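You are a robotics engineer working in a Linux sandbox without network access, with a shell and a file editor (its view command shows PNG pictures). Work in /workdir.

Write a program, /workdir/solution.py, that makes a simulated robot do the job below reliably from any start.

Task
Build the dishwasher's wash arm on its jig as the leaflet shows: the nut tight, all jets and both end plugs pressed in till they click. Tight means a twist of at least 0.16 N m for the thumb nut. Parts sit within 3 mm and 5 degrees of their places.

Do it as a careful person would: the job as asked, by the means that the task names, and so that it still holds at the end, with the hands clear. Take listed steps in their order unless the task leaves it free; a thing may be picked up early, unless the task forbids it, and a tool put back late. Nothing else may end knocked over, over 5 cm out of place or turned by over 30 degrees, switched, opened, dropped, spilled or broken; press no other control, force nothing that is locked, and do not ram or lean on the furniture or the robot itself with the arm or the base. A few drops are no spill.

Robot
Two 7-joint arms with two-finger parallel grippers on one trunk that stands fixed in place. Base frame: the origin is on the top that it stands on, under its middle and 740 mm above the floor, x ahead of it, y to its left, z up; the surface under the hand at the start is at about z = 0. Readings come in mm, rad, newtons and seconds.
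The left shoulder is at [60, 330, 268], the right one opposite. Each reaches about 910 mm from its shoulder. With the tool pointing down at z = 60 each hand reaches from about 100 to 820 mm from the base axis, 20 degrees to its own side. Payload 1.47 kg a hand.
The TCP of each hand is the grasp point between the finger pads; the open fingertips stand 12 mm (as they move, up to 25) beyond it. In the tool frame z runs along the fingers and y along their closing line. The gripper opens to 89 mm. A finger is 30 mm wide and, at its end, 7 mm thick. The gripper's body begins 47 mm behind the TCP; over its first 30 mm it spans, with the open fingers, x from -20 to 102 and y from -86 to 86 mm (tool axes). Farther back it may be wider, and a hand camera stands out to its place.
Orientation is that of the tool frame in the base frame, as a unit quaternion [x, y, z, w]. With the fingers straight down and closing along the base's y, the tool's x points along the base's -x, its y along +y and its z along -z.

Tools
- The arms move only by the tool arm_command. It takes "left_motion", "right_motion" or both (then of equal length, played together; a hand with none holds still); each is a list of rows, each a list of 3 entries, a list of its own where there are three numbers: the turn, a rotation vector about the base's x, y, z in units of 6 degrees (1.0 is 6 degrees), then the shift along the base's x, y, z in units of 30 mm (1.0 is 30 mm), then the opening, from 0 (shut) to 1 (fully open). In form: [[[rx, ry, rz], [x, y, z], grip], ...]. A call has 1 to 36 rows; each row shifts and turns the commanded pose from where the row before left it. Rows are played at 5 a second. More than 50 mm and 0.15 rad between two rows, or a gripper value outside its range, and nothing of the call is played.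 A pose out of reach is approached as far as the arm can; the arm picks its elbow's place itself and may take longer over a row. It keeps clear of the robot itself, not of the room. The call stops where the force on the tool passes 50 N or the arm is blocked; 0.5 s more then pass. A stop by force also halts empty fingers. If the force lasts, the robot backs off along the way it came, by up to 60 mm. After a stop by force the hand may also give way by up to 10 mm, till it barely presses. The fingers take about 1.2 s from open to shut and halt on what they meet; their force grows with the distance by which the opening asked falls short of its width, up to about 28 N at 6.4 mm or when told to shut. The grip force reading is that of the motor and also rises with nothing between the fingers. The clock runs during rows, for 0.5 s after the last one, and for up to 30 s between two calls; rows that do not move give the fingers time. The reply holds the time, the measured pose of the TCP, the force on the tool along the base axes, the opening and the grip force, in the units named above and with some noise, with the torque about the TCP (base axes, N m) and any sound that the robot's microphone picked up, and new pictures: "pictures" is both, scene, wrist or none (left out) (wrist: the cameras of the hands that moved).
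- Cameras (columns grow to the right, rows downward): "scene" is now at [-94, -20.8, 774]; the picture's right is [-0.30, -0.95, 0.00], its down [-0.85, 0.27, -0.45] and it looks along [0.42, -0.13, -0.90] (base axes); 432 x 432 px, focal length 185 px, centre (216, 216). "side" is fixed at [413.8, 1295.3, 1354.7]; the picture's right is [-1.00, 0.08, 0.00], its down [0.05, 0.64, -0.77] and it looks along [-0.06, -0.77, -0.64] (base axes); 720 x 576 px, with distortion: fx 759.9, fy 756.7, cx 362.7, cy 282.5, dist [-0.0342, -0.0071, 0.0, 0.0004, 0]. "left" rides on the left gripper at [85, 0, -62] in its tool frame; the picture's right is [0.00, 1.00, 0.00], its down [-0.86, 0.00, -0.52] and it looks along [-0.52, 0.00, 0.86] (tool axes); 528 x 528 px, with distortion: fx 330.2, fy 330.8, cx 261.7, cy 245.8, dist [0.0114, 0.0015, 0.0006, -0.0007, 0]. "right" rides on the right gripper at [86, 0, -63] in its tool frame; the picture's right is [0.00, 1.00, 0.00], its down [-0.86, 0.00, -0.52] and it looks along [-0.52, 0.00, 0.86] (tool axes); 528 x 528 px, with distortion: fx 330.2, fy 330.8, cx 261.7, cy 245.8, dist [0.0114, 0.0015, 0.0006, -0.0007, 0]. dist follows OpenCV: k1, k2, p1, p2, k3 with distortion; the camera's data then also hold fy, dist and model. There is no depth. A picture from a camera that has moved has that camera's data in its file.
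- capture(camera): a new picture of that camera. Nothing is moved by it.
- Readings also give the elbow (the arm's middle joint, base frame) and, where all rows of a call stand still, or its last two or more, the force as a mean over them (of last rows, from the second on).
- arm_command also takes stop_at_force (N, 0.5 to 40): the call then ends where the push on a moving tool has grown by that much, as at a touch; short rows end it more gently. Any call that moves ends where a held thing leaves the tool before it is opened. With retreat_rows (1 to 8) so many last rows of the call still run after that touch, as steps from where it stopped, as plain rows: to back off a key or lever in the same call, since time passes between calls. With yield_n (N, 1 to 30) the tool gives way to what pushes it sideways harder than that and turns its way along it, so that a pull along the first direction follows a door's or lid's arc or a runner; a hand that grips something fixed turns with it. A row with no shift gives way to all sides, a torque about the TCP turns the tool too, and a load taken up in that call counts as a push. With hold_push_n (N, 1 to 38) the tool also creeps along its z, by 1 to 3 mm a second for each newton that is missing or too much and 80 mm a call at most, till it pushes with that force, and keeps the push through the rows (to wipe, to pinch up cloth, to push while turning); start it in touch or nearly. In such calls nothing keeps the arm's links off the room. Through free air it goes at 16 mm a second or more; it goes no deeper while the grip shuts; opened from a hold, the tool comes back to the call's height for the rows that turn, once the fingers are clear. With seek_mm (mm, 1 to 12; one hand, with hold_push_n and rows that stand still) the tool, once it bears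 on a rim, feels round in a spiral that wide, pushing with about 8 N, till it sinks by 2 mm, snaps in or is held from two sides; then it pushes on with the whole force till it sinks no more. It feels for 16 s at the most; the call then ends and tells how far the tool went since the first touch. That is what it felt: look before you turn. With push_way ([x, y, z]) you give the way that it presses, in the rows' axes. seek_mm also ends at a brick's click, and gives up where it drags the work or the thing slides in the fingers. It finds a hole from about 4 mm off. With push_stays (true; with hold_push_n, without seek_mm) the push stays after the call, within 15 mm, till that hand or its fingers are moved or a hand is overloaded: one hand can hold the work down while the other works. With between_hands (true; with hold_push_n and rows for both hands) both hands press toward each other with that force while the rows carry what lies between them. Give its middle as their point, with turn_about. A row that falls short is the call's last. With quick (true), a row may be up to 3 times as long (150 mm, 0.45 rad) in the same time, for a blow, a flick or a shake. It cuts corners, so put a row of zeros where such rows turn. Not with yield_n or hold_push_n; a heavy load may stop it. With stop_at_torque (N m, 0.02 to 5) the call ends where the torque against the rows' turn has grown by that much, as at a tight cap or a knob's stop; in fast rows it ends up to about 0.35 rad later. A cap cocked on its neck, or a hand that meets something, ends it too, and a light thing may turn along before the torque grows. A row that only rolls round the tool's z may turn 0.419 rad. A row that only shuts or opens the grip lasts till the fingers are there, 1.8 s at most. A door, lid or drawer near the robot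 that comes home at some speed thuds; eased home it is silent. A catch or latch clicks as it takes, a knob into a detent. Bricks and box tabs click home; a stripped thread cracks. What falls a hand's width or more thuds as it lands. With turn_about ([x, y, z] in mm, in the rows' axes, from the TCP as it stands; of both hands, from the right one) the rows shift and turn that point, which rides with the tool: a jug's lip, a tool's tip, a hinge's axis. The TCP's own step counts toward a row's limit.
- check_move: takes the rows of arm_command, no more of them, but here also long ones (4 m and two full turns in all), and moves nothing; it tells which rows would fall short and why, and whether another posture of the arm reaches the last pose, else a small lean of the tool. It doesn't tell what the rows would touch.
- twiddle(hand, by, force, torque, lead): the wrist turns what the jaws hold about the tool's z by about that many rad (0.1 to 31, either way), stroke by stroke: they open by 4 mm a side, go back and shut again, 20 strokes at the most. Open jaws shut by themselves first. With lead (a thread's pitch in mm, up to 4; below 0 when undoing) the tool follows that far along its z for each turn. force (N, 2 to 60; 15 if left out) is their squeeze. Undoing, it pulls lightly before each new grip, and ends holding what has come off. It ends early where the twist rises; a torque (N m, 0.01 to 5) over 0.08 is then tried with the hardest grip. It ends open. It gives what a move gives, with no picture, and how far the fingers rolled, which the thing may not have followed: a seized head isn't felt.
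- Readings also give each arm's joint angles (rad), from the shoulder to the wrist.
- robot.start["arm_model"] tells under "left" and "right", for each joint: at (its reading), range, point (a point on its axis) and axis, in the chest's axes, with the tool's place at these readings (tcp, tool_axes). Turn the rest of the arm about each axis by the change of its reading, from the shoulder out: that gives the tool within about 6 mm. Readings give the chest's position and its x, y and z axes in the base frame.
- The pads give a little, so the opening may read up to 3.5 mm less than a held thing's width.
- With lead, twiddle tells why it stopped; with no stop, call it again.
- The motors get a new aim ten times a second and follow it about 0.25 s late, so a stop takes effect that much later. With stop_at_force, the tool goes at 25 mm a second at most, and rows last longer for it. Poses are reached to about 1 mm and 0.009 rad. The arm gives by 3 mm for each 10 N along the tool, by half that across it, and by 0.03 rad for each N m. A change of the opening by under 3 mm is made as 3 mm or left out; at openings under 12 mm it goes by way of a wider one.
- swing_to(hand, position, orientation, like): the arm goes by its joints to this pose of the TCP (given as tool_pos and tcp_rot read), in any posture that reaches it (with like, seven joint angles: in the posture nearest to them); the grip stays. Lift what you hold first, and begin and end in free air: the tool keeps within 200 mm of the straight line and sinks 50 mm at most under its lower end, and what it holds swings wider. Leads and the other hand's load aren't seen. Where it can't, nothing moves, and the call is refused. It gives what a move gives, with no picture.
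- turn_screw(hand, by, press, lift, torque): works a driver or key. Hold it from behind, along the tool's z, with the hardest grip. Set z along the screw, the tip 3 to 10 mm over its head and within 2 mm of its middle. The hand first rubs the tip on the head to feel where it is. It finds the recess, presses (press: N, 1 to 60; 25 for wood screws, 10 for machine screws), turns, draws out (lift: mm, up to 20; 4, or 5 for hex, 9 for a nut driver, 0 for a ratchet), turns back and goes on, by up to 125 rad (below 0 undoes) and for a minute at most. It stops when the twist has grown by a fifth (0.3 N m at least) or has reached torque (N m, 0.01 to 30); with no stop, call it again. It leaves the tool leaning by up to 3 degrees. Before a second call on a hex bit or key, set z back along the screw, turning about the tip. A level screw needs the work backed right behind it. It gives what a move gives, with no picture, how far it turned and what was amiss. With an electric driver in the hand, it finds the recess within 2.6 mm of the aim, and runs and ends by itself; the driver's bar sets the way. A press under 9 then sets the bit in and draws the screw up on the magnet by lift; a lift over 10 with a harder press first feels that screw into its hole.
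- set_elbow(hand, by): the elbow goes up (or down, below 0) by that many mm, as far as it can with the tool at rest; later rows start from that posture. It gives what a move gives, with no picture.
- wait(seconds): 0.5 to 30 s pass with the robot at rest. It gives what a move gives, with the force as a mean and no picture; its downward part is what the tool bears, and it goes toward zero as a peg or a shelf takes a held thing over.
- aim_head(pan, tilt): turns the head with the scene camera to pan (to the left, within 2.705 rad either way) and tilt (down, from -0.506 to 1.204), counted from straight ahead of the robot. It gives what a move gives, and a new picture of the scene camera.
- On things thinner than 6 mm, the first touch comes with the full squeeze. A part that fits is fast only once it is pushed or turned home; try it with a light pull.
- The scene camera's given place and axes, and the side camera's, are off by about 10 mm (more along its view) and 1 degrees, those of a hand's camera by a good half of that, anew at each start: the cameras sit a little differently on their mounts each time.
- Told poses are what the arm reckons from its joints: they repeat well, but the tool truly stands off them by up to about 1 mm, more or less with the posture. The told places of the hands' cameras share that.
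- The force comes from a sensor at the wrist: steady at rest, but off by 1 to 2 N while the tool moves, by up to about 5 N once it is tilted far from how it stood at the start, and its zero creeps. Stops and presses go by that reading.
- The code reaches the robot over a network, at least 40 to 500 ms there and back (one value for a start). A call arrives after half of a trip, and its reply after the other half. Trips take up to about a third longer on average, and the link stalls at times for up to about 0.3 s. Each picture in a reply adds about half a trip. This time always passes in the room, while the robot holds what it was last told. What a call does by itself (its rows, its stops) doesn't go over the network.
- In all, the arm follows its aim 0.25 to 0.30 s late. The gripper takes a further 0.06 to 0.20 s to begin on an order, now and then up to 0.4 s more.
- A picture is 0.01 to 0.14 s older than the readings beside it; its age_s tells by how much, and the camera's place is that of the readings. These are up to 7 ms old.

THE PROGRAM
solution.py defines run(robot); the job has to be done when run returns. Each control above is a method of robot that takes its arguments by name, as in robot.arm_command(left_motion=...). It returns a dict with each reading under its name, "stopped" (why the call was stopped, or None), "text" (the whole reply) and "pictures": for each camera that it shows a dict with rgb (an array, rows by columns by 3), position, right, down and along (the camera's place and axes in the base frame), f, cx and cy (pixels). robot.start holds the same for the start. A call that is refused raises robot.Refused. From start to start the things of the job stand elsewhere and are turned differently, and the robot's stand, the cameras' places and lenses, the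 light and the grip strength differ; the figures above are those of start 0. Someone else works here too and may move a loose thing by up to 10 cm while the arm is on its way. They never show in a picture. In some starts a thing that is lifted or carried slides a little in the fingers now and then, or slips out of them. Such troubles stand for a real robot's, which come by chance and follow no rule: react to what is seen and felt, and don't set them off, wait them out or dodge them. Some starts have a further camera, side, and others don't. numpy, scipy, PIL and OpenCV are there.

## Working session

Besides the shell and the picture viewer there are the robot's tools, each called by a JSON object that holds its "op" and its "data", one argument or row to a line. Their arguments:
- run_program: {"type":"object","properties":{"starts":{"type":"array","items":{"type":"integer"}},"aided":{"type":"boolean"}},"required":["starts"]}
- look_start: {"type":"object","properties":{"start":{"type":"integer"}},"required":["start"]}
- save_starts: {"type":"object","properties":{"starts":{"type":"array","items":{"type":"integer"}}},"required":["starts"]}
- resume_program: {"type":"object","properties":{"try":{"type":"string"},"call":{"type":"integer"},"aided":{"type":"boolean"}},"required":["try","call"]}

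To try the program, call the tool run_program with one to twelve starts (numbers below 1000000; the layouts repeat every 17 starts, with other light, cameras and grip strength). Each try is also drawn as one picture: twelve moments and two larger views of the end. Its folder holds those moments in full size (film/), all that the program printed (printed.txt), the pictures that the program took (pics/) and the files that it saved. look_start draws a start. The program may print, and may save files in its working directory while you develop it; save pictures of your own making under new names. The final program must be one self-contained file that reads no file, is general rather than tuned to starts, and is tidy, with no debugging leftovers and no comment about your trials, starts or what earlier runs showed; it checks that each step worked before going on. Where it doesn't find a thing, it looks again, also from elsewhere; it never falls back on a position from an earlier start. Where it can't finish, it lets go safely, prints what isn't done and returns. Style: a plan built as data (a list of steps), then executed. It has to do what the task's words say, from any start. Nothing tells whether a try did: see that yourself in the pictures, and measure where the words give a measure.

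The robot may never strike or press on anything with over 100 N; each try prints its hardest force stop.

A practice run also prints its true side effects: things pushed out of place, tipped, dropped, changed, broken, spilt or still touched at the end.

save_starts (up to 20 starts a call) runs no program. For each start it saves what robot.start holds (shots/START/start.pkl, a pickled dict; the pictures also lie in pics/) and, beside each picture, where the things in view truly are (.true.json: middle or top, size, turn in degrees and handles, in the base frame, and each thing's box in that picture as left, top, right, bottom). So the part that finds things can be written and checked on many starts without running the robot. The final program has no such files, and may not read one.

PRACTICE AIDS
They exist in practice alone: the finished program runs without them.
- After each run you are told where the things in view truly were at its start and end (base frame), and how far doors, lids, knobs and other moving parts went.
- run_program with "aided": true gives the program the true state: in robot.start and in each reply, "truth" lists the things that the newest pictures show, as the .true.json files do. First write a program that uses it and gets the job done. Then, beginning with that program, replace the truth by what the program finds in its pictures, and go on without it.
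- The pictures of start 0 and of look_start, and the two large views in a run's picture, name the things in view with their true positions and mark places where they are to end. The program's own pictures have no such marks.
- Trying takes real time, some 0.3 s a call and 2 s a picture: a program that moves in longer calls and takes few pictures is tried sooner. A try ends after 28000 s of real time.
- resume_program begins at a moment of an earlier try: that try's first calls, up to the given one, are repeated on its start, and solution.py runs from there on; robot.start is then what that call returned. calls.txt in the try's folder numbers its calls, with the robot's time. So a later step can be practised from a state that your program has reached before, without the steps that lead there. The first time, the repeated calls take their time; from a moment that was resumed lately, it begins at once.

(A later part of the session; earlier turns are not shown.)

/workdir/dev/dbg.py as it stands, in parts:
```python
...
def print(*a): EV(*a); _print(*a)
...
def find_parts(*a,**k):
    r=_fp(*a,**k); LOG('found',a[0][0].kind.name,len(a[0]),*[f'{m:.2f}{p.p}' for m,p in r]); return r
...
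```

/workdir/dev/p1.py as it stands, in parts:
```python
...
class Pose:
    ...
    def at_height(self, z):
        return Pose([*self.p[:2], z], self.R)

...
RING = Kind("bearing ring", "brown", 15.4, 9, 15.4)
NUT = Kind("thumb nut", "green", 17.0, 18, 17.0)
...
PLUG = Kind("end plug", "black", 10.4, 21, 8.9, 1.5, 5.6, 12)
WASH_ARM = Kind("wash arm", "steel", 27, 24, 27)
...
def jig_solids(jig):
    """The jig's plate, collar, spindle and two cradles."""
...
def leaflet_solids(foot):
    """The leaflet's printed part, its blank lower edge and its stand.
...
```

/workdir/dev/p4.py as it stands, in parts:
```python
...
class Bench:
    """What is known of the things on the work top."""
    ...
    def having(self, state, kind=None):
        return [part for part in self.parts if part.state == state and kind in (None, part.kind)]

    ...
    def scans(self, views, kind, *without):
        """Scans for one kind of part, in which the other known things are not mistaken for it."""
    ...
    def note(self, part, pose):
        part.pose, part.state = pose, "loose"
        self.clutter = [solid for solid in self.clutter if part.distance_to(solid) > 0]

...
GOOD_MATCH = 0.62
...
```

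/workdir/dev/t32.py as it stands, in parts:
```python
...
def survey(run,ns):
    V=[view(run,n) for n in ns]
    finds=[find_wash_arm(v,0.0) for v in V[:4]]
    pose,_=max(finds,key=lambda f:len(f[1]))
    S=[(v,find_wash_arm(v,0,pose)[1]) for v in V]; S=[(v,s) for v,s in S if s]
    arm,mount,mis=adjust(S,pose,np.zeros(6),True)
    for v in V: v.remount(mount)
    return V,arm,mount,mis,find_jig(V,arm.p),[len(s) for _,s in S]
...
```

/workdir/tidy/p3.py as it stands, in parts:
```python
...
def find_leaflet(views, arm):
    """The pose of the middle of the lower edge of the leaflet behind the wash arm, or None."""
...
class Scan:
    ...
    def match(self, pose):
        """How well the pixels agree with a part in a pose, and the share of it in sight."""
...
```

View /workdir/v/a.png

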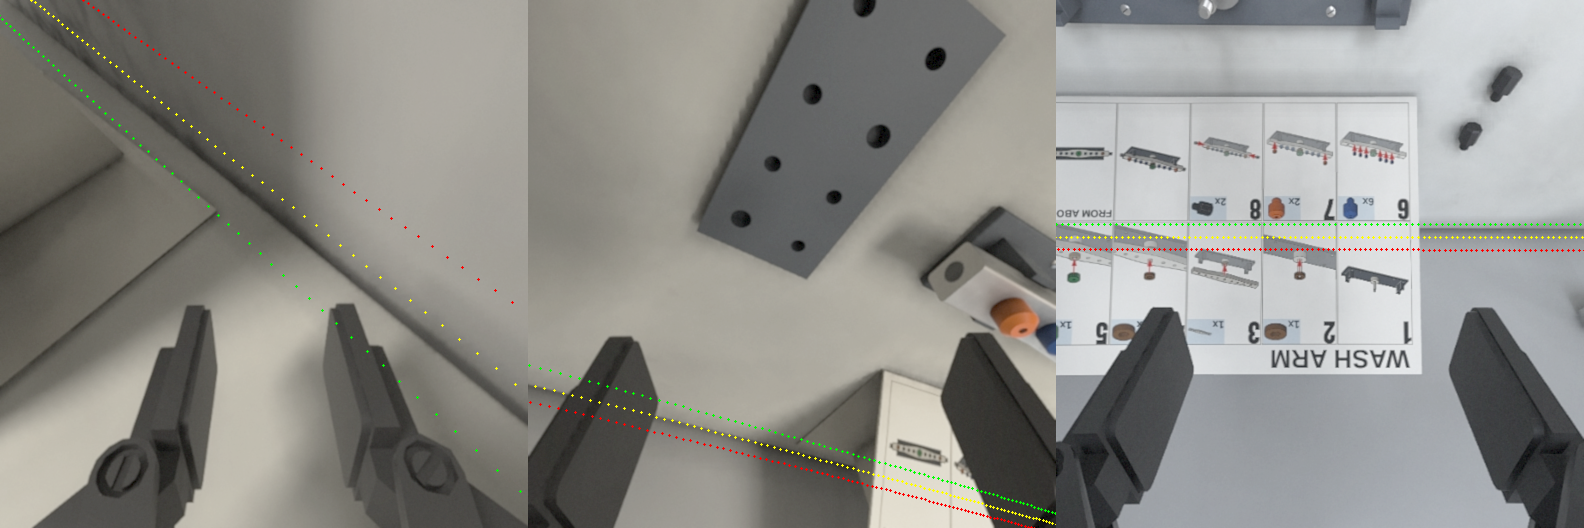

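```bash
cd /workdir; cat > dev/t36.py <<'EOF'
__name__='x'
exec(open('/workdir/dev/t32.py').read())
from multiprocessing import Pool
def one(d):
    run=d.split('/')[-1]
    ns=[int(p.split('/')[-1][:3]) for p in sorted(glob.glob(d+'/pics/*_left.png'))][1:10]
    V,arm,mount,mis,jig,cnt=survey(run,ns)
    b=Bench([RING,WASH_ARM,RING,NUT,PLUG,PLUG]); b.note(b.arm,arm.at_height(0)); b.leaflet=leaflet_solids(find_leaflet(V,arm)); b.jig=jig.at_height(0); b.jig_solids=jig_solids(b.jig)
    out=[]
    for kind in (RING,NUT,PLUG):
        F=find_parts(b.scans(V,kind),b.levels); S=b.scans(V,kind)
        L=[(round(float(m),2),sum(a>0.55 and s>0.5 for a,s in (sc.match(p) for sc in S)),p.p[:2].round().astype(int).tolist()) for m,p in F]
        out.append((kind.name,len(b.having('lost',kind)),L))
        for part,(m,p) in zip(b.having('lost',kind),F):
            if m>GOOD_MATCH+0.1: b.note(part,p)
    return run,out
import __main__; __main__.one=one; one.__module__='__main__'
with Pool(2) as P: R=P.map(one,sorted(glob.glob('/workdir/runs/03[0-3]_start*')))
from collections import Counter
C=Counter()
for run,out in R:
    for name,n,L in out:
        for m,k,p in L[:n]: C[name,int(k)]+=1
        if len(L)!=n or min(k for _,k,_ in L)<2 or min(m for m,_,_ in L)<0.73: print(run,name,[(m,int(k),p) for m,k,p in L])
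print(sorted(C.items()))
EOF
time python3 dev/t36.py; grep -c 'was stopped' runs/02[5-9]_start*/printed.txt | grep -v ':0'
```

```text
030_start87 end plug [(0.8, 3, [449, 14]), (0.79, 4, [536, -35]), (0.69, 1, [451, -514]), (0.49, 0, [314, -515])]
030_start93 end plug [(0.83, 4, [447, 28]), (0.82, 2, [556, 95]), (0.57, 1, [444, -500])]
031_start60412 end plug [(0.82, 3, [460, 115]), (0.81, 6, [319, -58]), (0.45, 0, [444, -496])]
031_start97 end plug [(0.82, 7, [367, -44]), (0.81, 4, [464, 86]), (0.52, 0, [234, 321])]
032_start101 end plug [(0.85, 4, [401, 129]), (0.8, 3, [426, 61]), (0.69, 1, [399, -463])]
032_start104 end plug [(0.84, 3, [450, 15]), (0.82, 4, [538, -34]), (0.62, 1, [445, -517])]
032_start110 end plug [(0.79, 4, [448, 27]), (0.77, 4, [556, 94]), (0.7, 1, [565, 470])]
033_start116 end plug [(0.84, 4, [454, 118]), (0.79, 4, [451, 11]), (0.45, 0, [231, 321]), (0.4, 0, [219, 365])]
033_start120 end plug [(0.84, 3, [473, 99]), (0.84, 3, [442, 19]), (0.75, 1, [444, -448])]
033_start121 end plug [(0.85, 3, [449, 16]), (0.83, 4, [536, -33]), (0.73, 1, [431, -496]), (0.7, 1, [297, -497])]
[(('bearing ring', 2), 8), (('bearing ring', 3), 23), (('bearing ring', 4), 24), (('bearing ring', 5), 33), (('bearing ring', 6), 8), (('end plug', 2), 6), (('end plug', 3), 26), (('end plug', 4), 33), (('end plug', 5), 17), (('end plug', 6), 8), (('end plug', 7), 3), (('end plug', 8), 3), (('thumb nut', 2), 7), (('thumb nut', 3), 8), (('thumb nut', 4), 13), (('thumb nut', 5), 6), (('thumb nut', 6), 3), (('thumb nut', 7), 7), (('thumb nut', 8), 4)]
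real	2m35.132s
user	5m4.197s
sys	0m1.659s
```

```bash
cd /workdir && md5sum solution.py final_v2.py && ls dev | head -100 && cat mk.sh && cat dev/ed.py
```

```text
6a740bce0b0937cdaffddfc9e2487e26  solution.py
6a740bce0b0937cdaffddfc9e2487e26  final_v2.py
ba1.py
base0.py
base1.py
cam0.py
colstat.py
dbg.py
e1.py
e2.py
e3.py
e4.py
e5.py
e6.py
e7.py
e8.py
ed.py
elb.py
ends.py
inj.py
injarm.py
injjet.py
lastpics.py
lay.py
lint.py
mc.py
mount_left.npy
mount_right.npy
mounts.pkl
o2.py
o3.py
off.py
orth.py
p1.py
p2.py
p3.py
p4.py
pecks.py
rec.py
replay.py
ringpics.py
s1job.py
s1run.py
seeks.py
short.py
short2.py
slide.py
slips.py
t0.py
t1.py
t10.py
t11.py
t12.py
t13.py
t14.py
t15.py
t16.py
t17.py
t18.py
t19.py
t2.py
t20.py
t21.py
t22.py
t23.py
t24.py
t25.py
t26.py
t27.py
t28.py
t29.py
t3.py
t30.py
t31.py
t32.py
t33.py
t34.py
t35.py
t36.py
t4.py
t5.py
t6.py
t7.py
t8.py
t9.py
#!/bin/sh
# ./mk.sh [extra dev files]  -> solution.py ; ./mk.sh final -> without the development wrapper
cd /workdir
if [ "$1" = final ]; then cat dev/p1.py dev/p2.py dev/p3.py dev/p4.py > solution.py
else cat dev/p1.py dev/p2.py dev/p3.py dev/p4.py dev/dbg.py "$@" > solution.py; fi
python3 -c "import runpy; runpy.run_path('solution.py')" && wc -l solution.py
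def sub(f,a,b,n=1):
    f=f if '/' in f else f'/workdir/dev/{f}.py'
    s=open(f).read(); assert s.count(a)>=1,(f,a); assert n!=1 or s.count(a)==1,('many',a); open(f,'w').write(s.replace(a,b))
def between(f,a,b,new):
    f=f'/workdir/dev/{f}.py'; s=open(f).read(); i=s.index(a); j=s.index(b,i+1); open(f,'w').write(s[:i]+new+s[j:])
```

```bash
cd /workdir && wc -l dev/p?.py && cat dev/p1.py
```

```text
  338 dev/p1.py
  236 dev/p2.py
  529 dev/p3.py
  921 dev/p4.py
 2024 total
"""Builds the dishwasher's wash arm on its jig, as the leaflet shows.

The job is the list PLAN at the end of this file. Everything is found with the two hand
cameras, which are first calibrated on the holes of the wash arm. Lengths are in mm and angles
in degrees, in the robot's base frame unless said otherwise.
"""
import itertools
from contextlib import suppress
from dataclasses import dataclass, field

import cv2
import numpy as np
from scipy.ndimage import binary_fill_holes, map_coordinates
from scipy.optimize import least_squares
from scipy.spatial.transform import Rotation

# ------------------------------------------------------------------------------------ geometry

UP = np.array([0.0, 0.0, 1.0])
TOOL_DOWN = np.diag([-1.0, 1.0, -1.0])


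def unit(v):
    return np.asarray(v, float) / np.linalg.norm(v, axis=-1, keepdims=True)


def wrap(angle):
    return (angle + 180) % 360 - 180


def bearing(v):
    return np.degrees(np.arctan2(v[1], v[0]))


def heading(angle):
    return np.array([np.cos(np.radians(angle)), np.sin(np.radians(angle)), 0.0])


def level_distance(a, b):
    return np.linalg.norm((a - b)[:2])


def corner_angle(a, b, opposite):
    """The angle between the sides a and b of a triangle."""
    cosine = (a * a + b * b - opposite * opposite) / (2 * a * b)
    return np.degrees(np.arccos(np.clip(cosine, -1, 1)))


def turn(rotvec):
    return Rotation.from_rotvec(np.radians(rotvec)).as_matrix()


def turn_onto(a, b):
    """The smallest rotation that takes direction a to direction b."""
    axis = np.cross(a, b)
    size = np.linalg.norm(axis)
    if size < 1e-9:
        return np.eye(3) if np.dot(a, b) > 0 else turn(180 * unit(np.cross(a, [0.6, 0.8, 0.01])))
    return turn(axis / size * np.degrees(np.arctan2(size, np.dot(a, b))))


def attitude(yaw, pitch=0.0, roll=0.0):
    """A tool orientation. At yaw 0 the camera looks along +x; pitch swings the fingers there."""
    return Rotation.from_euler("ZYX", [yaw, -pitch, roll], degrees=True).as_matrix() @ TOOL_DOWN


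def angles(R):
    """The yaw, pitch and roll of a tool orientation."""
    return Rotation.from_matrix(R @ TOOL_DOWN).as_euler("ZYX", degrees=True) * [1, -1, 1]


class Pose:
    """A position p and a rotation matrix R. Calling it carries points out of its frame."""

    def __init__(self, p=(0, 0, 0), R=np.eye(3)):
        self.p, self.R = np.array(p, float), np.array(R, float)

    def __call__(self, points):
        return np.asarray(points, float) @ self.R.T + self.p

    def __mul__(self, other):
        return Pose(self(other.p), self.R @ other.R)

    def inverse(self):
        return Pose(-self.R.T @ self.p, self.R.T)

    def shifted(self, shift):
        return Pose(self.p + shift, self.R)

    def at_height(self, z):
        return Pose([*self.p[:2], z], self.R)

    def swing_to(self, other):
        return Rotation.from_matrix(other.R @ self.R.T).as_rotvec(degrees=True)

    def toward(self, other, share):
        swing = turn(share * self.swing_to(other))
        return Pose(self.p + share * (other.p - self.p), swing @ self.R)

    def error_to(self, other):
        """The distance and the angle to another pose."""
        return np.linalg.norm(other.p - self.p), np.linalg.norm(self.swing_to(other))

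    @property
    def axis(self):
        return self.R[:, 2]

    @property
    def stance(self):
        """The tilt of its axis to the nearest quarter turn: 0 is upright, 180 is upside down."""
        return 90 * round(np.degrees(np.arccos(np.clip(self.axis[2], -1, 1))) / 90)

    @property
    def lying(self):
        return self.stance == 90


def flat_pose(x, y, z, yaw):
    return Pose([x, y, z], turn(yaw * UP))


def disc(radius, z=0.0):
    """Points round a level circle."""
    around = np.linspace(0, 2 * np.pi, 32, endpoint=False)
    return np.array([radius * np.cos(around), radius * np.sin(around), np.full(32, z)]).T


def level_grid(middle, half, step):
    """A square of points round a point, at its height."""
    ticks = np.arange(-half, half + 1, step)
    return np.stack(np.meshgrid(middle[0] + ticks, middle[1] + ticks, [middle[2]]), -1)[:, :, 0]


def corners(low, high):
    return np.array(list(itertools.product(*zip(low, high))), float)


def box_points(low, high, spacing):
    """Points all over the faces of a box."""
    ticks = [np.linspace(a, b, int(abs(b - a) / spacing) + 2) for a, b in zip(low, high)]
    grid = np.stack(np.meshgrid(*ticks), -1).reshape(-1, 3)
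    return grid[(np.isclose(grid, low) | np.isclose(grid, high)).any(1)]


class Solid:
    """An obstacle: a box between two corners in a frame, widened in x and y by a radius."""

    def __init__(self, frame, low, high, radius=0.0):
        self.local = frame.inverse()
        self.middle, self.half = np.add(low, high) / 2, np.abs(np.subtract(high, low)) / 2
        self.radius = radius
        rim = disc(radius)[::2] if radius else np.zeros((1, 3))
        box = np.unique(box_points(low, high, 80), axis=0)
        self.hull = frame(box[:, None] + rim).reshape(-1, 3)
        self.low, self.high = self.hull.min(0), self.hull.max(0)

    def distance(self, points):
        """The distance of each point from it, below zero inside."""
        q = np.abs(self.local(points) - self.middle) - self.half
        side = (np.linalg.norm(np.maximum(q[:, :2], 0), axis=1)
                + np.minimum(q[:, :2].max(1), 0) - self.radius)
        return (np.hypot(np.maximum(side, 0), np.maximum(q[:, 2], 0))
                + np.minimum(np.maximum(side, q[:, 2]), 0))


def post(frame, radius, bottom, top):
    return Solid(frame, (0, 0, bottom), (0, 0, top), radius)


def clearance(points, solids, enough=25.0):
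    """The least distance from the points to the solids, up to `enough`."""
    points = points[np.argsort(points[:, 2])]
    lows, highs = np.minimum.accumulate(points), np.maximum.accumulate(points)
    for solid in solids:
        last = points[:, 2].searchsorted(solid.high[2] + enough) - 1
        if last >= 0 and max(*(lows[last] - solid.high), *(solid.low - highs[last])) < enough:
            enough = min(enough, solid.distance(points[:last + 1]).min())
    return enough


# ----------------------------------------------------------------------------------- the things

@dataclass(frozen=True)
class Kind:
    """A turned part. Its frame has z along its axis and the origin on the face that bears."""
    name: str
    colour: str
    radius: float
    height: float
    top_radius: float
    taper: float = 0.0
    stem_radius: float = 0.0
    stem: float = 0.0

    def pieces(self):
        """The corners of its convex pieces."""
        head = [(self.radius, 0), (self.radius, self.height - self.taper),
                (self.top_radius, self.height)]
        stem = [(self.stem_radius, -self.stem), (self.stem_radius, 0)]
        return [np.concatenate([disc(r, z) for r, z in profile])
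                for profile in ([head, stem] if self.stem else [head])]

    @property
    def middle(self):
        return (self.height - self.stem) / 2 * UP


RING = Kind("bearing ring", "brown", 15.4, 9, 15.4)
NUT = Kind("thumb nut", "green", 17.0, 18, 17.0)
BLUE_JET = Kind("blue jet", "blue", 8.5, 16, 4.5, 4, 4.2, 10)
ORANGE_JET = Kind("orange jet", "orange", 10.5, 16, 6.5, 4, 5.8, 10)
PLUG = Kind("end plug", "black", 10.4, 21, 8.9, 1.5, 5.6, 12)
WASH_ARM = Kind("wash arm", "steel", 27, 24, 27)
JETS = (BLUE_JET, ORANGE_JET)

# The wash arm and the jig have their long side along their y.
# ARM_HOLES gives each hole's radius by its y, and ARM_WIDTHS the half width out to a y.
ARM_END = 190.0
ARM_HOLES = {0: 6.3, 42: 4.6, -42: 4.6, 77: 4.6, -77: 4.6, 112: 4.6, -112: 4.6,
             152: 6.3, -152: 6.3}
ARM_WIDTHS = ((70, 27), (110, 23), (ARM_END, 19))
PLATE_TOP, COLLAR_TOP, COLLAR_RADIUS = 10.0, 30.0, 19.0
PLATE = ((-40, -160, 0), (40, 160, PLATE_TOP))
SPINDLE_SHOULDER, SPINDLE_TOP = 71.5, 84.0
ARM_SEAT = COLLAR_TOP + RING.height
ARM_TOP = ARM_SEAT + WASH_ARM.height
NUT_SEAT = ARM_TOP + RING.height
TRAY_TOP, TRAY_RIM = 16.0, 24.0
HOLED_LEVELS = (TRAY_TOP, ARM_TOP)


@dataclass(eq=False)
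class Part:
    """A part that is "loose", "fitted" or "lost"; a lost one keeps the pose where it was last."""
    kind: Kind
    pose: Pose = None
    state: str = "lost"
    tried_grasps: list = field(default_factory=list)
    pressed_home: int = 0

    @property
    def middle(self):
        return self.pose(self.kind.middle)

    @property
    def upset(self):
        """Whether it must be turned over before it can be fitted."""
        return self.pose.stance != (90 if self.kind is PLUG else 0)

    @property
    def askew(self):
        """Whether it is the wash arm, lying flat neither on the work top nor on the jig."""
        height = min(abs(self.pose.p[2] - level) for level in (0, ARM_SEAT))
        return self.kind is WASH_ARM and (height > 2 or self.pose.axis[2] < 0.9995)

    def is_at(self, seat, across, along):
        """Whether it is on a seat, within some distances across and along the seat's axis."""
        x, y, z = seat.inverse()(self.pose.p)
        return np.hypot(x, y) < across and abs(z) < along and abs(self.pose.axis @ seat.axis) > 0.9

    def distance_to(self, solid):
        return solid.distance(self.middle[None])[0]

    def solids(self):
        kind = self.kind
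        if kind is WASH_ARM:
            return [Solid(self.pose, (-w, -y, 0), (w, y, kind.height)) for y, w in ARM_WIDTHS]
        return [post(self.pose, kind.radius, 0, kind.height),
                post(self.pose, kind.stem_radius, -kind.stem, 0)]

    def points(self):
        """Points on its surface, in its own frame."""
        if self.kind is WASH_ARM:
            return np.concatenate([box_points((-w, -y, 0), (w, y, self.kind.height), 12)
                                   for y, w in ARM_WIDTHS])
        return np.concatenate(self.kind.pieces())[::2]


def jig_solids(jig):
    """The jig's plate, collar, spindle and two cradles."""
    solids = [Solid(jig, *PLATE), post(jig, COLLAR_RADIUS, 0, COLLAR_TOP),
              post(jig, 6, 0, SPINDLE_TOP)]
    for end in (-1, 1):
        solids.append(Solid(jig, (-25, 125 * end, 0), (25, 145 * end, ARM_SEAT)))
        solids += [Solid(jig, (17 * s, 125 * end, 0), (25 * s, 145 * end, 56)) for s in (-1, 1)]
    return solids


def wall_solid(jig):
    """The work top ends at a wall, beyond the jets' tray."""
    return Solid(jig, (-700, -600, 0), (700, -465, 900))


def leaflet_solids(foot):
    """The leaflet's printed part, its blank lower edge and its stand.

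    `foot` is the middle of the lower edge, with x pointing back.
    """
    sheet = foot * Pose(R=turn([0, 27, 0]))
    boxes = ((sheet, 0, 25, 30, 300), (sheet, 0, 25, 0, 30), (foot, 135, 200, 0, 265),
             (foot, 70, 200, 0, 120))
    return [Solid(frame, (front, -213, bottom), (back, 213, top))
            for frame, front, back, bottom, top in boxes]


SHOULDERS = {"left": np.array([60.0, 330.0, 0.0]), "right": np.array([60.0, -330.0, 0.0])}
WORK_TOP = Solid(Pose(), (-300, -900, -80), (1100, 900, 0))
ROBOT_SOLIDS = [Solid(Pose(), (-60, -29, 0), (80, 29, 102)), post(Pose(), 57, 0, 20),
                Solid(Pose(), (-150, -30, 0), (30, 30, 750)),
                *(post(Pose(p), 66, 0, 330) for p in SHOULDERS.values())]


def fingertip(opening):
    """How far the fingertips stand beyond the TCP."""
    return np.interp(opening, [0, 18, 31, 44, 62, 89], [24.3, 25.3, 25.1, 23.8, 20.6, 12.4])


def finger_boxes(opening):
    """The corners of the boxes that make up both fingers, in the tool frame."""
    h, tip = opening / 2, fingertip(opening)
    finger = [(15, h + 7, tip - 14, tip), (15, h + 12, tip - 38, tip - 14),
              (15, h + 20, tip - 52, tip - 38), (17, h + 33, tip - 60, tip - 52),
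              (17, h + 43, tip - 67, tip - 60), (20, min(h + 52, 86), tip - 95, tip - 67)]
    return [((-x, side * h, z0), (x, side * y, z1)) for x, y, z0, z1 in finger for side in (-1, 1)]


HAND_BOXES = (((-20, -52, -77), (37, 52, -47)), ((-38, -52, -170), (38, 52, -77)),
              ((-58, -25, -115), (-38, 25, -78)), ((70, -15, -75), (104, 15, -55)),
              ((38, -16, -125), (70, 16, -75)), ((70, -15, -102), (116, 15, -75)),
              ((-48, -48, -300), (48, 48, -170)))
HAND_POINTS = np.concatenate([box_points(*box, 11) for box in HAND_BOXES])


def gripper_points(opening):
    """Points on the fingers, the hand, its camera and the wrist, in the tool frame."""
    return np.concatenate([HAND_POINTS] + [box_points(*box, 7) for box in finger_boxes(opening)])
```

```bash
cd /workdir && cat dev/p2.py
```

```text
# --------------------------------------------------------------------------------------- motion

FULL_OPENING = 88.8
REACH = 730.0
SHOULDER_HEIGHT, UPPER_ARM, FOREARM = 268.0, 298.0, 351.0
WRIST_OFFSET, WRIST_TO_TCP = 76.0, 247.0
UPPER_ARM_KINK, FOREARM_KINK = 10.2, 12.7
GIVE = np.array([0.15, 0.15, 0.3])  # mm for each newton, along the tool's axes
PRESS_FORCE = 33.0
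ROW_SHIFT, ROW_TURN, MOST_ROWS = 30, 6, 36
CAMERA, LINE_OF_SIGHT = np.array([85.0, 0.0, -62.0]), unit([-0.52, 0.0, 0.86])


class Trouble(Exception):
    """Something did not go as planned; the step may be tried again."""


class DeadEnd(Trouble):
    """Trouble that another try would not mend."""


def viewpoint(point, distance, yaw, pitch):
    """The tool pose from which the hand's camera looks at a point."""
    R = attitude(yaw, pitch)
    return Pose(point - R @ (CAMERA + distance * LINE_OF_SIGHT), R)


class Hand:
    """One arm with its gripper. Moves are reckoned from the measured pose and then checked."""

    def __init__(self, robot, side, readings):
        self.robot, self.side, self.readings = robot, side, readings
        self.shoulder, self.outward = SHOULDERS[side], np.sign(SHOULDERS[side][1])
        self.opening = FULL_OPENING
        self.mount = np.zeros(6)  # how the camera sits off its told place
        self.part, self.hold = None, None  # what is held, and its pose in the tool frame
        self.clicked = False
        self.rest_force = np.zeros(3)

    def reading(self, name):
        return np.array(self.readings[f"{self.side}_{name}"], float)

    @property
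    def pose(self):
        rotation = Rotation.from_quat(self.reading("tcp_rot"))
        return Pose(self.reading("tool_pos"), rotation.as_matrix())

    @property
    def width(self):
        return float(self.reading("gripper_width"))

    @property
    def load(self):
        """The force that has come onto the tool since it was last in free air."""
        return self.reading("contact_force") - self.rest_force

    def twist(self, pose):
        """The wrist's turn in a pose, from 0 at one end of its travel to 360 at the other."""
        return (angles(pose.R)[0] - bearing(pose.p - self.shoulder)) % 360

    def span(self, point):
        return level_distance(point, self.shoulder)

    def posture(self, pose):
        """The joint angles, elbow and wrist with which the arm reaches a pose, its plane upright.

        The angles are those of the right arm; on the left, every other joint counts the other way.
        """
        shoulder = self.shoulder + SHOULDER_HEIGHT * UP
        flange = pose.p - WRIST_TO_TCP * pose.axis - shoulder
        forearm = turn_onto(UP, heading(bearing(flange)))
        for _ in range(3):
            offset = unit(np.cross(pose.axis, np.cross(forearm[:, 2], pose.axis)))
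            wrist = flange - WRIST_OFFSET * offset
            reach = np.linalg.norm(wrist)
            slope = np.degrees(np.arccos(wrist[2] / reach))
            lean = slope - corner_angle(UPPER_ARM, reach, FOREARM)
            dip = slope + corner_angle(FOREARM, reach, UPPER_ARM) + FOREARM_KINK
            forearm = Rotation.from_euler("ZY", [bearing(wrist), dip], degrees=True).as_matrix()
        swivel, bend, roll = Rotation.from_matrix(forearm.T @ pose.R).as_euler("ZYZ", degrees=True)
        elbow = UPPER_ARM * turn(lean * forearm[:, 1]) @ UP
        lean -= UPPER_ARM_KINK
        joints = np.array([bearing(wrist), lean, 0, dip - lean, swivel, bend, wrap(roll + 180)])
        return joints, shoulder + elbow, shoulder + wrist

    def strain(self, pose):
        """Positive where the elbow would lean far back, the arm fold up or the wrist flip."""
        (swing, lean, _, fold, swivel, bend, _), _, _ = self.posture(pose)
        most_lean = np.interp(swing * self.outward, [10, 30], [37, 52])
        return 5 * max(-lean - most_lean, fold - 177, 2 * (15 - bend), abs(swivel) - 120)

    def forearm(self, pose):
        return np.linspace(*self.posture(pose)[1:], 8)

    @property
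    def elbow_out(self):
        """How far the elbow sticks out sideways while it is not ahead of the shoulder."""
        x, y, _ = self.reading("elbow") - self.shoulder
        return y * self.outward - max(x, 0)

    def order(self, control, **arguments):
        """Calls a control of the robot and notes its readings, a click and a slip."""
        try:
            reply = getattr(self.robot, control)(**arguments)
        except self.robot.Refused as refusal:
            raise Trouble(f"the robot refused: {refusal}") from refusal
        self.readings.update(reply)
        self.clicked |= "snap" in reply["text"]
        if self.part and "left the tool" in (reply["stopped"] or ""):
            raise Trouble(f"the {self.part_with('lost').kind.name} slipped out")
        return reply

    def part_with(self, state):
        """Notes that the held part is no longer held, and returns it."""
        part, self.part = self.part, None
        part.pose, part.state = self.pose * self.hold, state
        return part

    def play(self, rows, **options):
        for first in range(0, len(rows), MOST_ROWS):
            motion = {f"{self.side}_motion": rows[first:first + MOST_ROWS]}
            reply = self.order("arm_command", **motion, **options)
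            if reply["stopped"]:
                break
        return reply

    def row(self, shift=(0, 0, 0), swing=(0, 0, 0)):
        return [[float(a) / ROW_TURN for a in swing], [float(a) / ROW_SHIFT for a in shift],
                self.opening / FULL_OPENING]

    def rows(self, poses):
        return [self.row(b.p - a.p, a.swing_to(b)) for a, b in zip([self.pose] + poses, poses)]

    def path(self, stations, step=45.0, unwind=True):
        """Poses through the stations. With `unwind` the wrist turns the way its travel allows."""
        poses, here = [], self.pose
        wrist = np.degrees(self.reading("joint angles")[6]) * self.outward
        twist = wrist + 180 + wrap(self.twist(here) - wrist - 180)
        for there in stations:
            change = wrap(self.twist(there) - twist)
            if unwind and not -8 < twist + change < 368:
                change = self.twist(there) - twist
            sweep = wrap(bearing(there.p - self.shoulder) - bearing(here.p - self.shoulder))
            start, end = angles(here.R), angles(there.R)
            end[0] = start[0] + change + sweep
            count = int(max(np.linalg.norm(there.p - here.p) / step,
                            np.linalg.norm(end - start) / 8)) + 1
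            poses += [Pose(here.p + (there.p - here.p) * k, attitude(*(start + (end - start) * k)))
                      for k in np.arange(1, count + 1) / count]
            here, twist = there, twist + change
        return poses

    def can_follow(self, poses):
        rows = self.rows(poses[:-1][::len(poses) // 34 + 1] + poses[-1:])
        try:
            reply = self.robot.check_move(**{f"{self.side}_motion": rows})
        except self.robot.Refused:
            return False
        return "fall short" not in reply["text"]

    def follow(self, poses):
        """Moves through some poses. If it is stopped, it backs off along them."""
        way = [self.pose] + poses
        stopped = self.play(self.rows(poses) + [self.row()])["stopped"]
        if stopped:
            reached = np.argmin([sum(self.pose.error_to(pose)) for pose in way])
            self.play(self.rows(self.path(way[reached::-1][:3], 20, unwind=False)))
            raise Trouble(f"the {self.side} hand was stopped: {stopped}")

    def go(self, goal, within=2.5):
        """Moves straight to a pose in free air and corrects until it is there."""
        for _ in range(5):
            distance, swing = self.pose.error_to(goal)
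            if distance <= within and swing <= 0.7 * within:
                return
            aim = goal if distance > 3 else self.pose.toward(goal, 0.65)
            self.follow(self.path([aim], unwind=False))
        distance, swing = self.pose.error_to(goal)
        if distance > within + 2 or swing > 2.5:
            raise Trouble(f"the {self.side} hand did not reach its goal")

    def straighten(self):
        """Brings the elbow back over the line from shoulder to hand, clear of the room."""
        here, mirror = self.pose, -self.outward
        like = np.radians(self.posture(here)[0]) * [mirror, 1, mirror, 1, mirror, 1, mirror]
        change = np.abs(like - self.reading("joint angles"))
        if change[2] > 0.3 and (change.max() < 1.2 or here.p[2] > 250):
            with suppress(Trouble):
                self.order("swing_to", hand=self.side, position=here.p.tolist(),
                           orientation=Rotation.from_matrix(here.R).as_quat().tolist(),
                           like=like.tolist())

    def shift(self, shift, step=45.0, **options):
        count = int(np.linalg.norm(shift) / step) + 1
        return self.play([self.row(np.asarray(shift) / count)] * count + [self.row()], **options)

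    def feel(self, shift, force=5.0, step=4.0):
        """Moves slowly out of free air until it touches. Returns whether it did."""
        self.clicked, self.rest_force = False, self.reading("contact_force")
        return bool(self.shift(shift, step, stop_at_force=force)["stopped"])

    def press(self, goal, way, rim=np.inf):
        """Pushes toward a pose ever harder, straight and without side load, until it clicks.

        Gives up early if it is held up farther off than `rim`. Returns how far short it stays.
        """
        give = goal.R @ np.diag(GIVE) @ goal.R.T
        for _ in range(14):
            force, gap = self.load, (goal.p - self.pose.p) @ way
            push = -force @ way
            if self.clicked or gap < -6 or push > (12 if gap > rim else PRESS_FORCE):
                break
            step = give @ (min(12, PRESS_FORCE + 4 - push) * way + 0.7 * (force + push * way))
            if self.play([self.row(step, 0.7 * self.pose.swing_to(goal))])["stopped"]:
                break
        self.shift(give @ self.load)
        return gap

    def seek(self, way, force, radius):
        """Feels round for a hole while it pushes along a way."""
        self.play([self.row()] * 3, hold_push_n=force, seek_mm=radius, push_way=way.tolist())

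    def jaws(self, opening):
        self.opening = float(np.clip(opening, 0, FULL_OPENING))
        self.play([self.row()] * 3)

    def look(self):
        picture = self.robot.capture(camera=self.side)["pictures"][self.side]
        return View(picture, self.pose, self.width, self.mount)

    def body(self):
        """Points on the hand and on what it holds, in the tool frame."""
        points = gripper_points(self.width if self.part else self.opening)
        return np.concatenate([points, self.hold(self.part.points())]) if self.part else points
```

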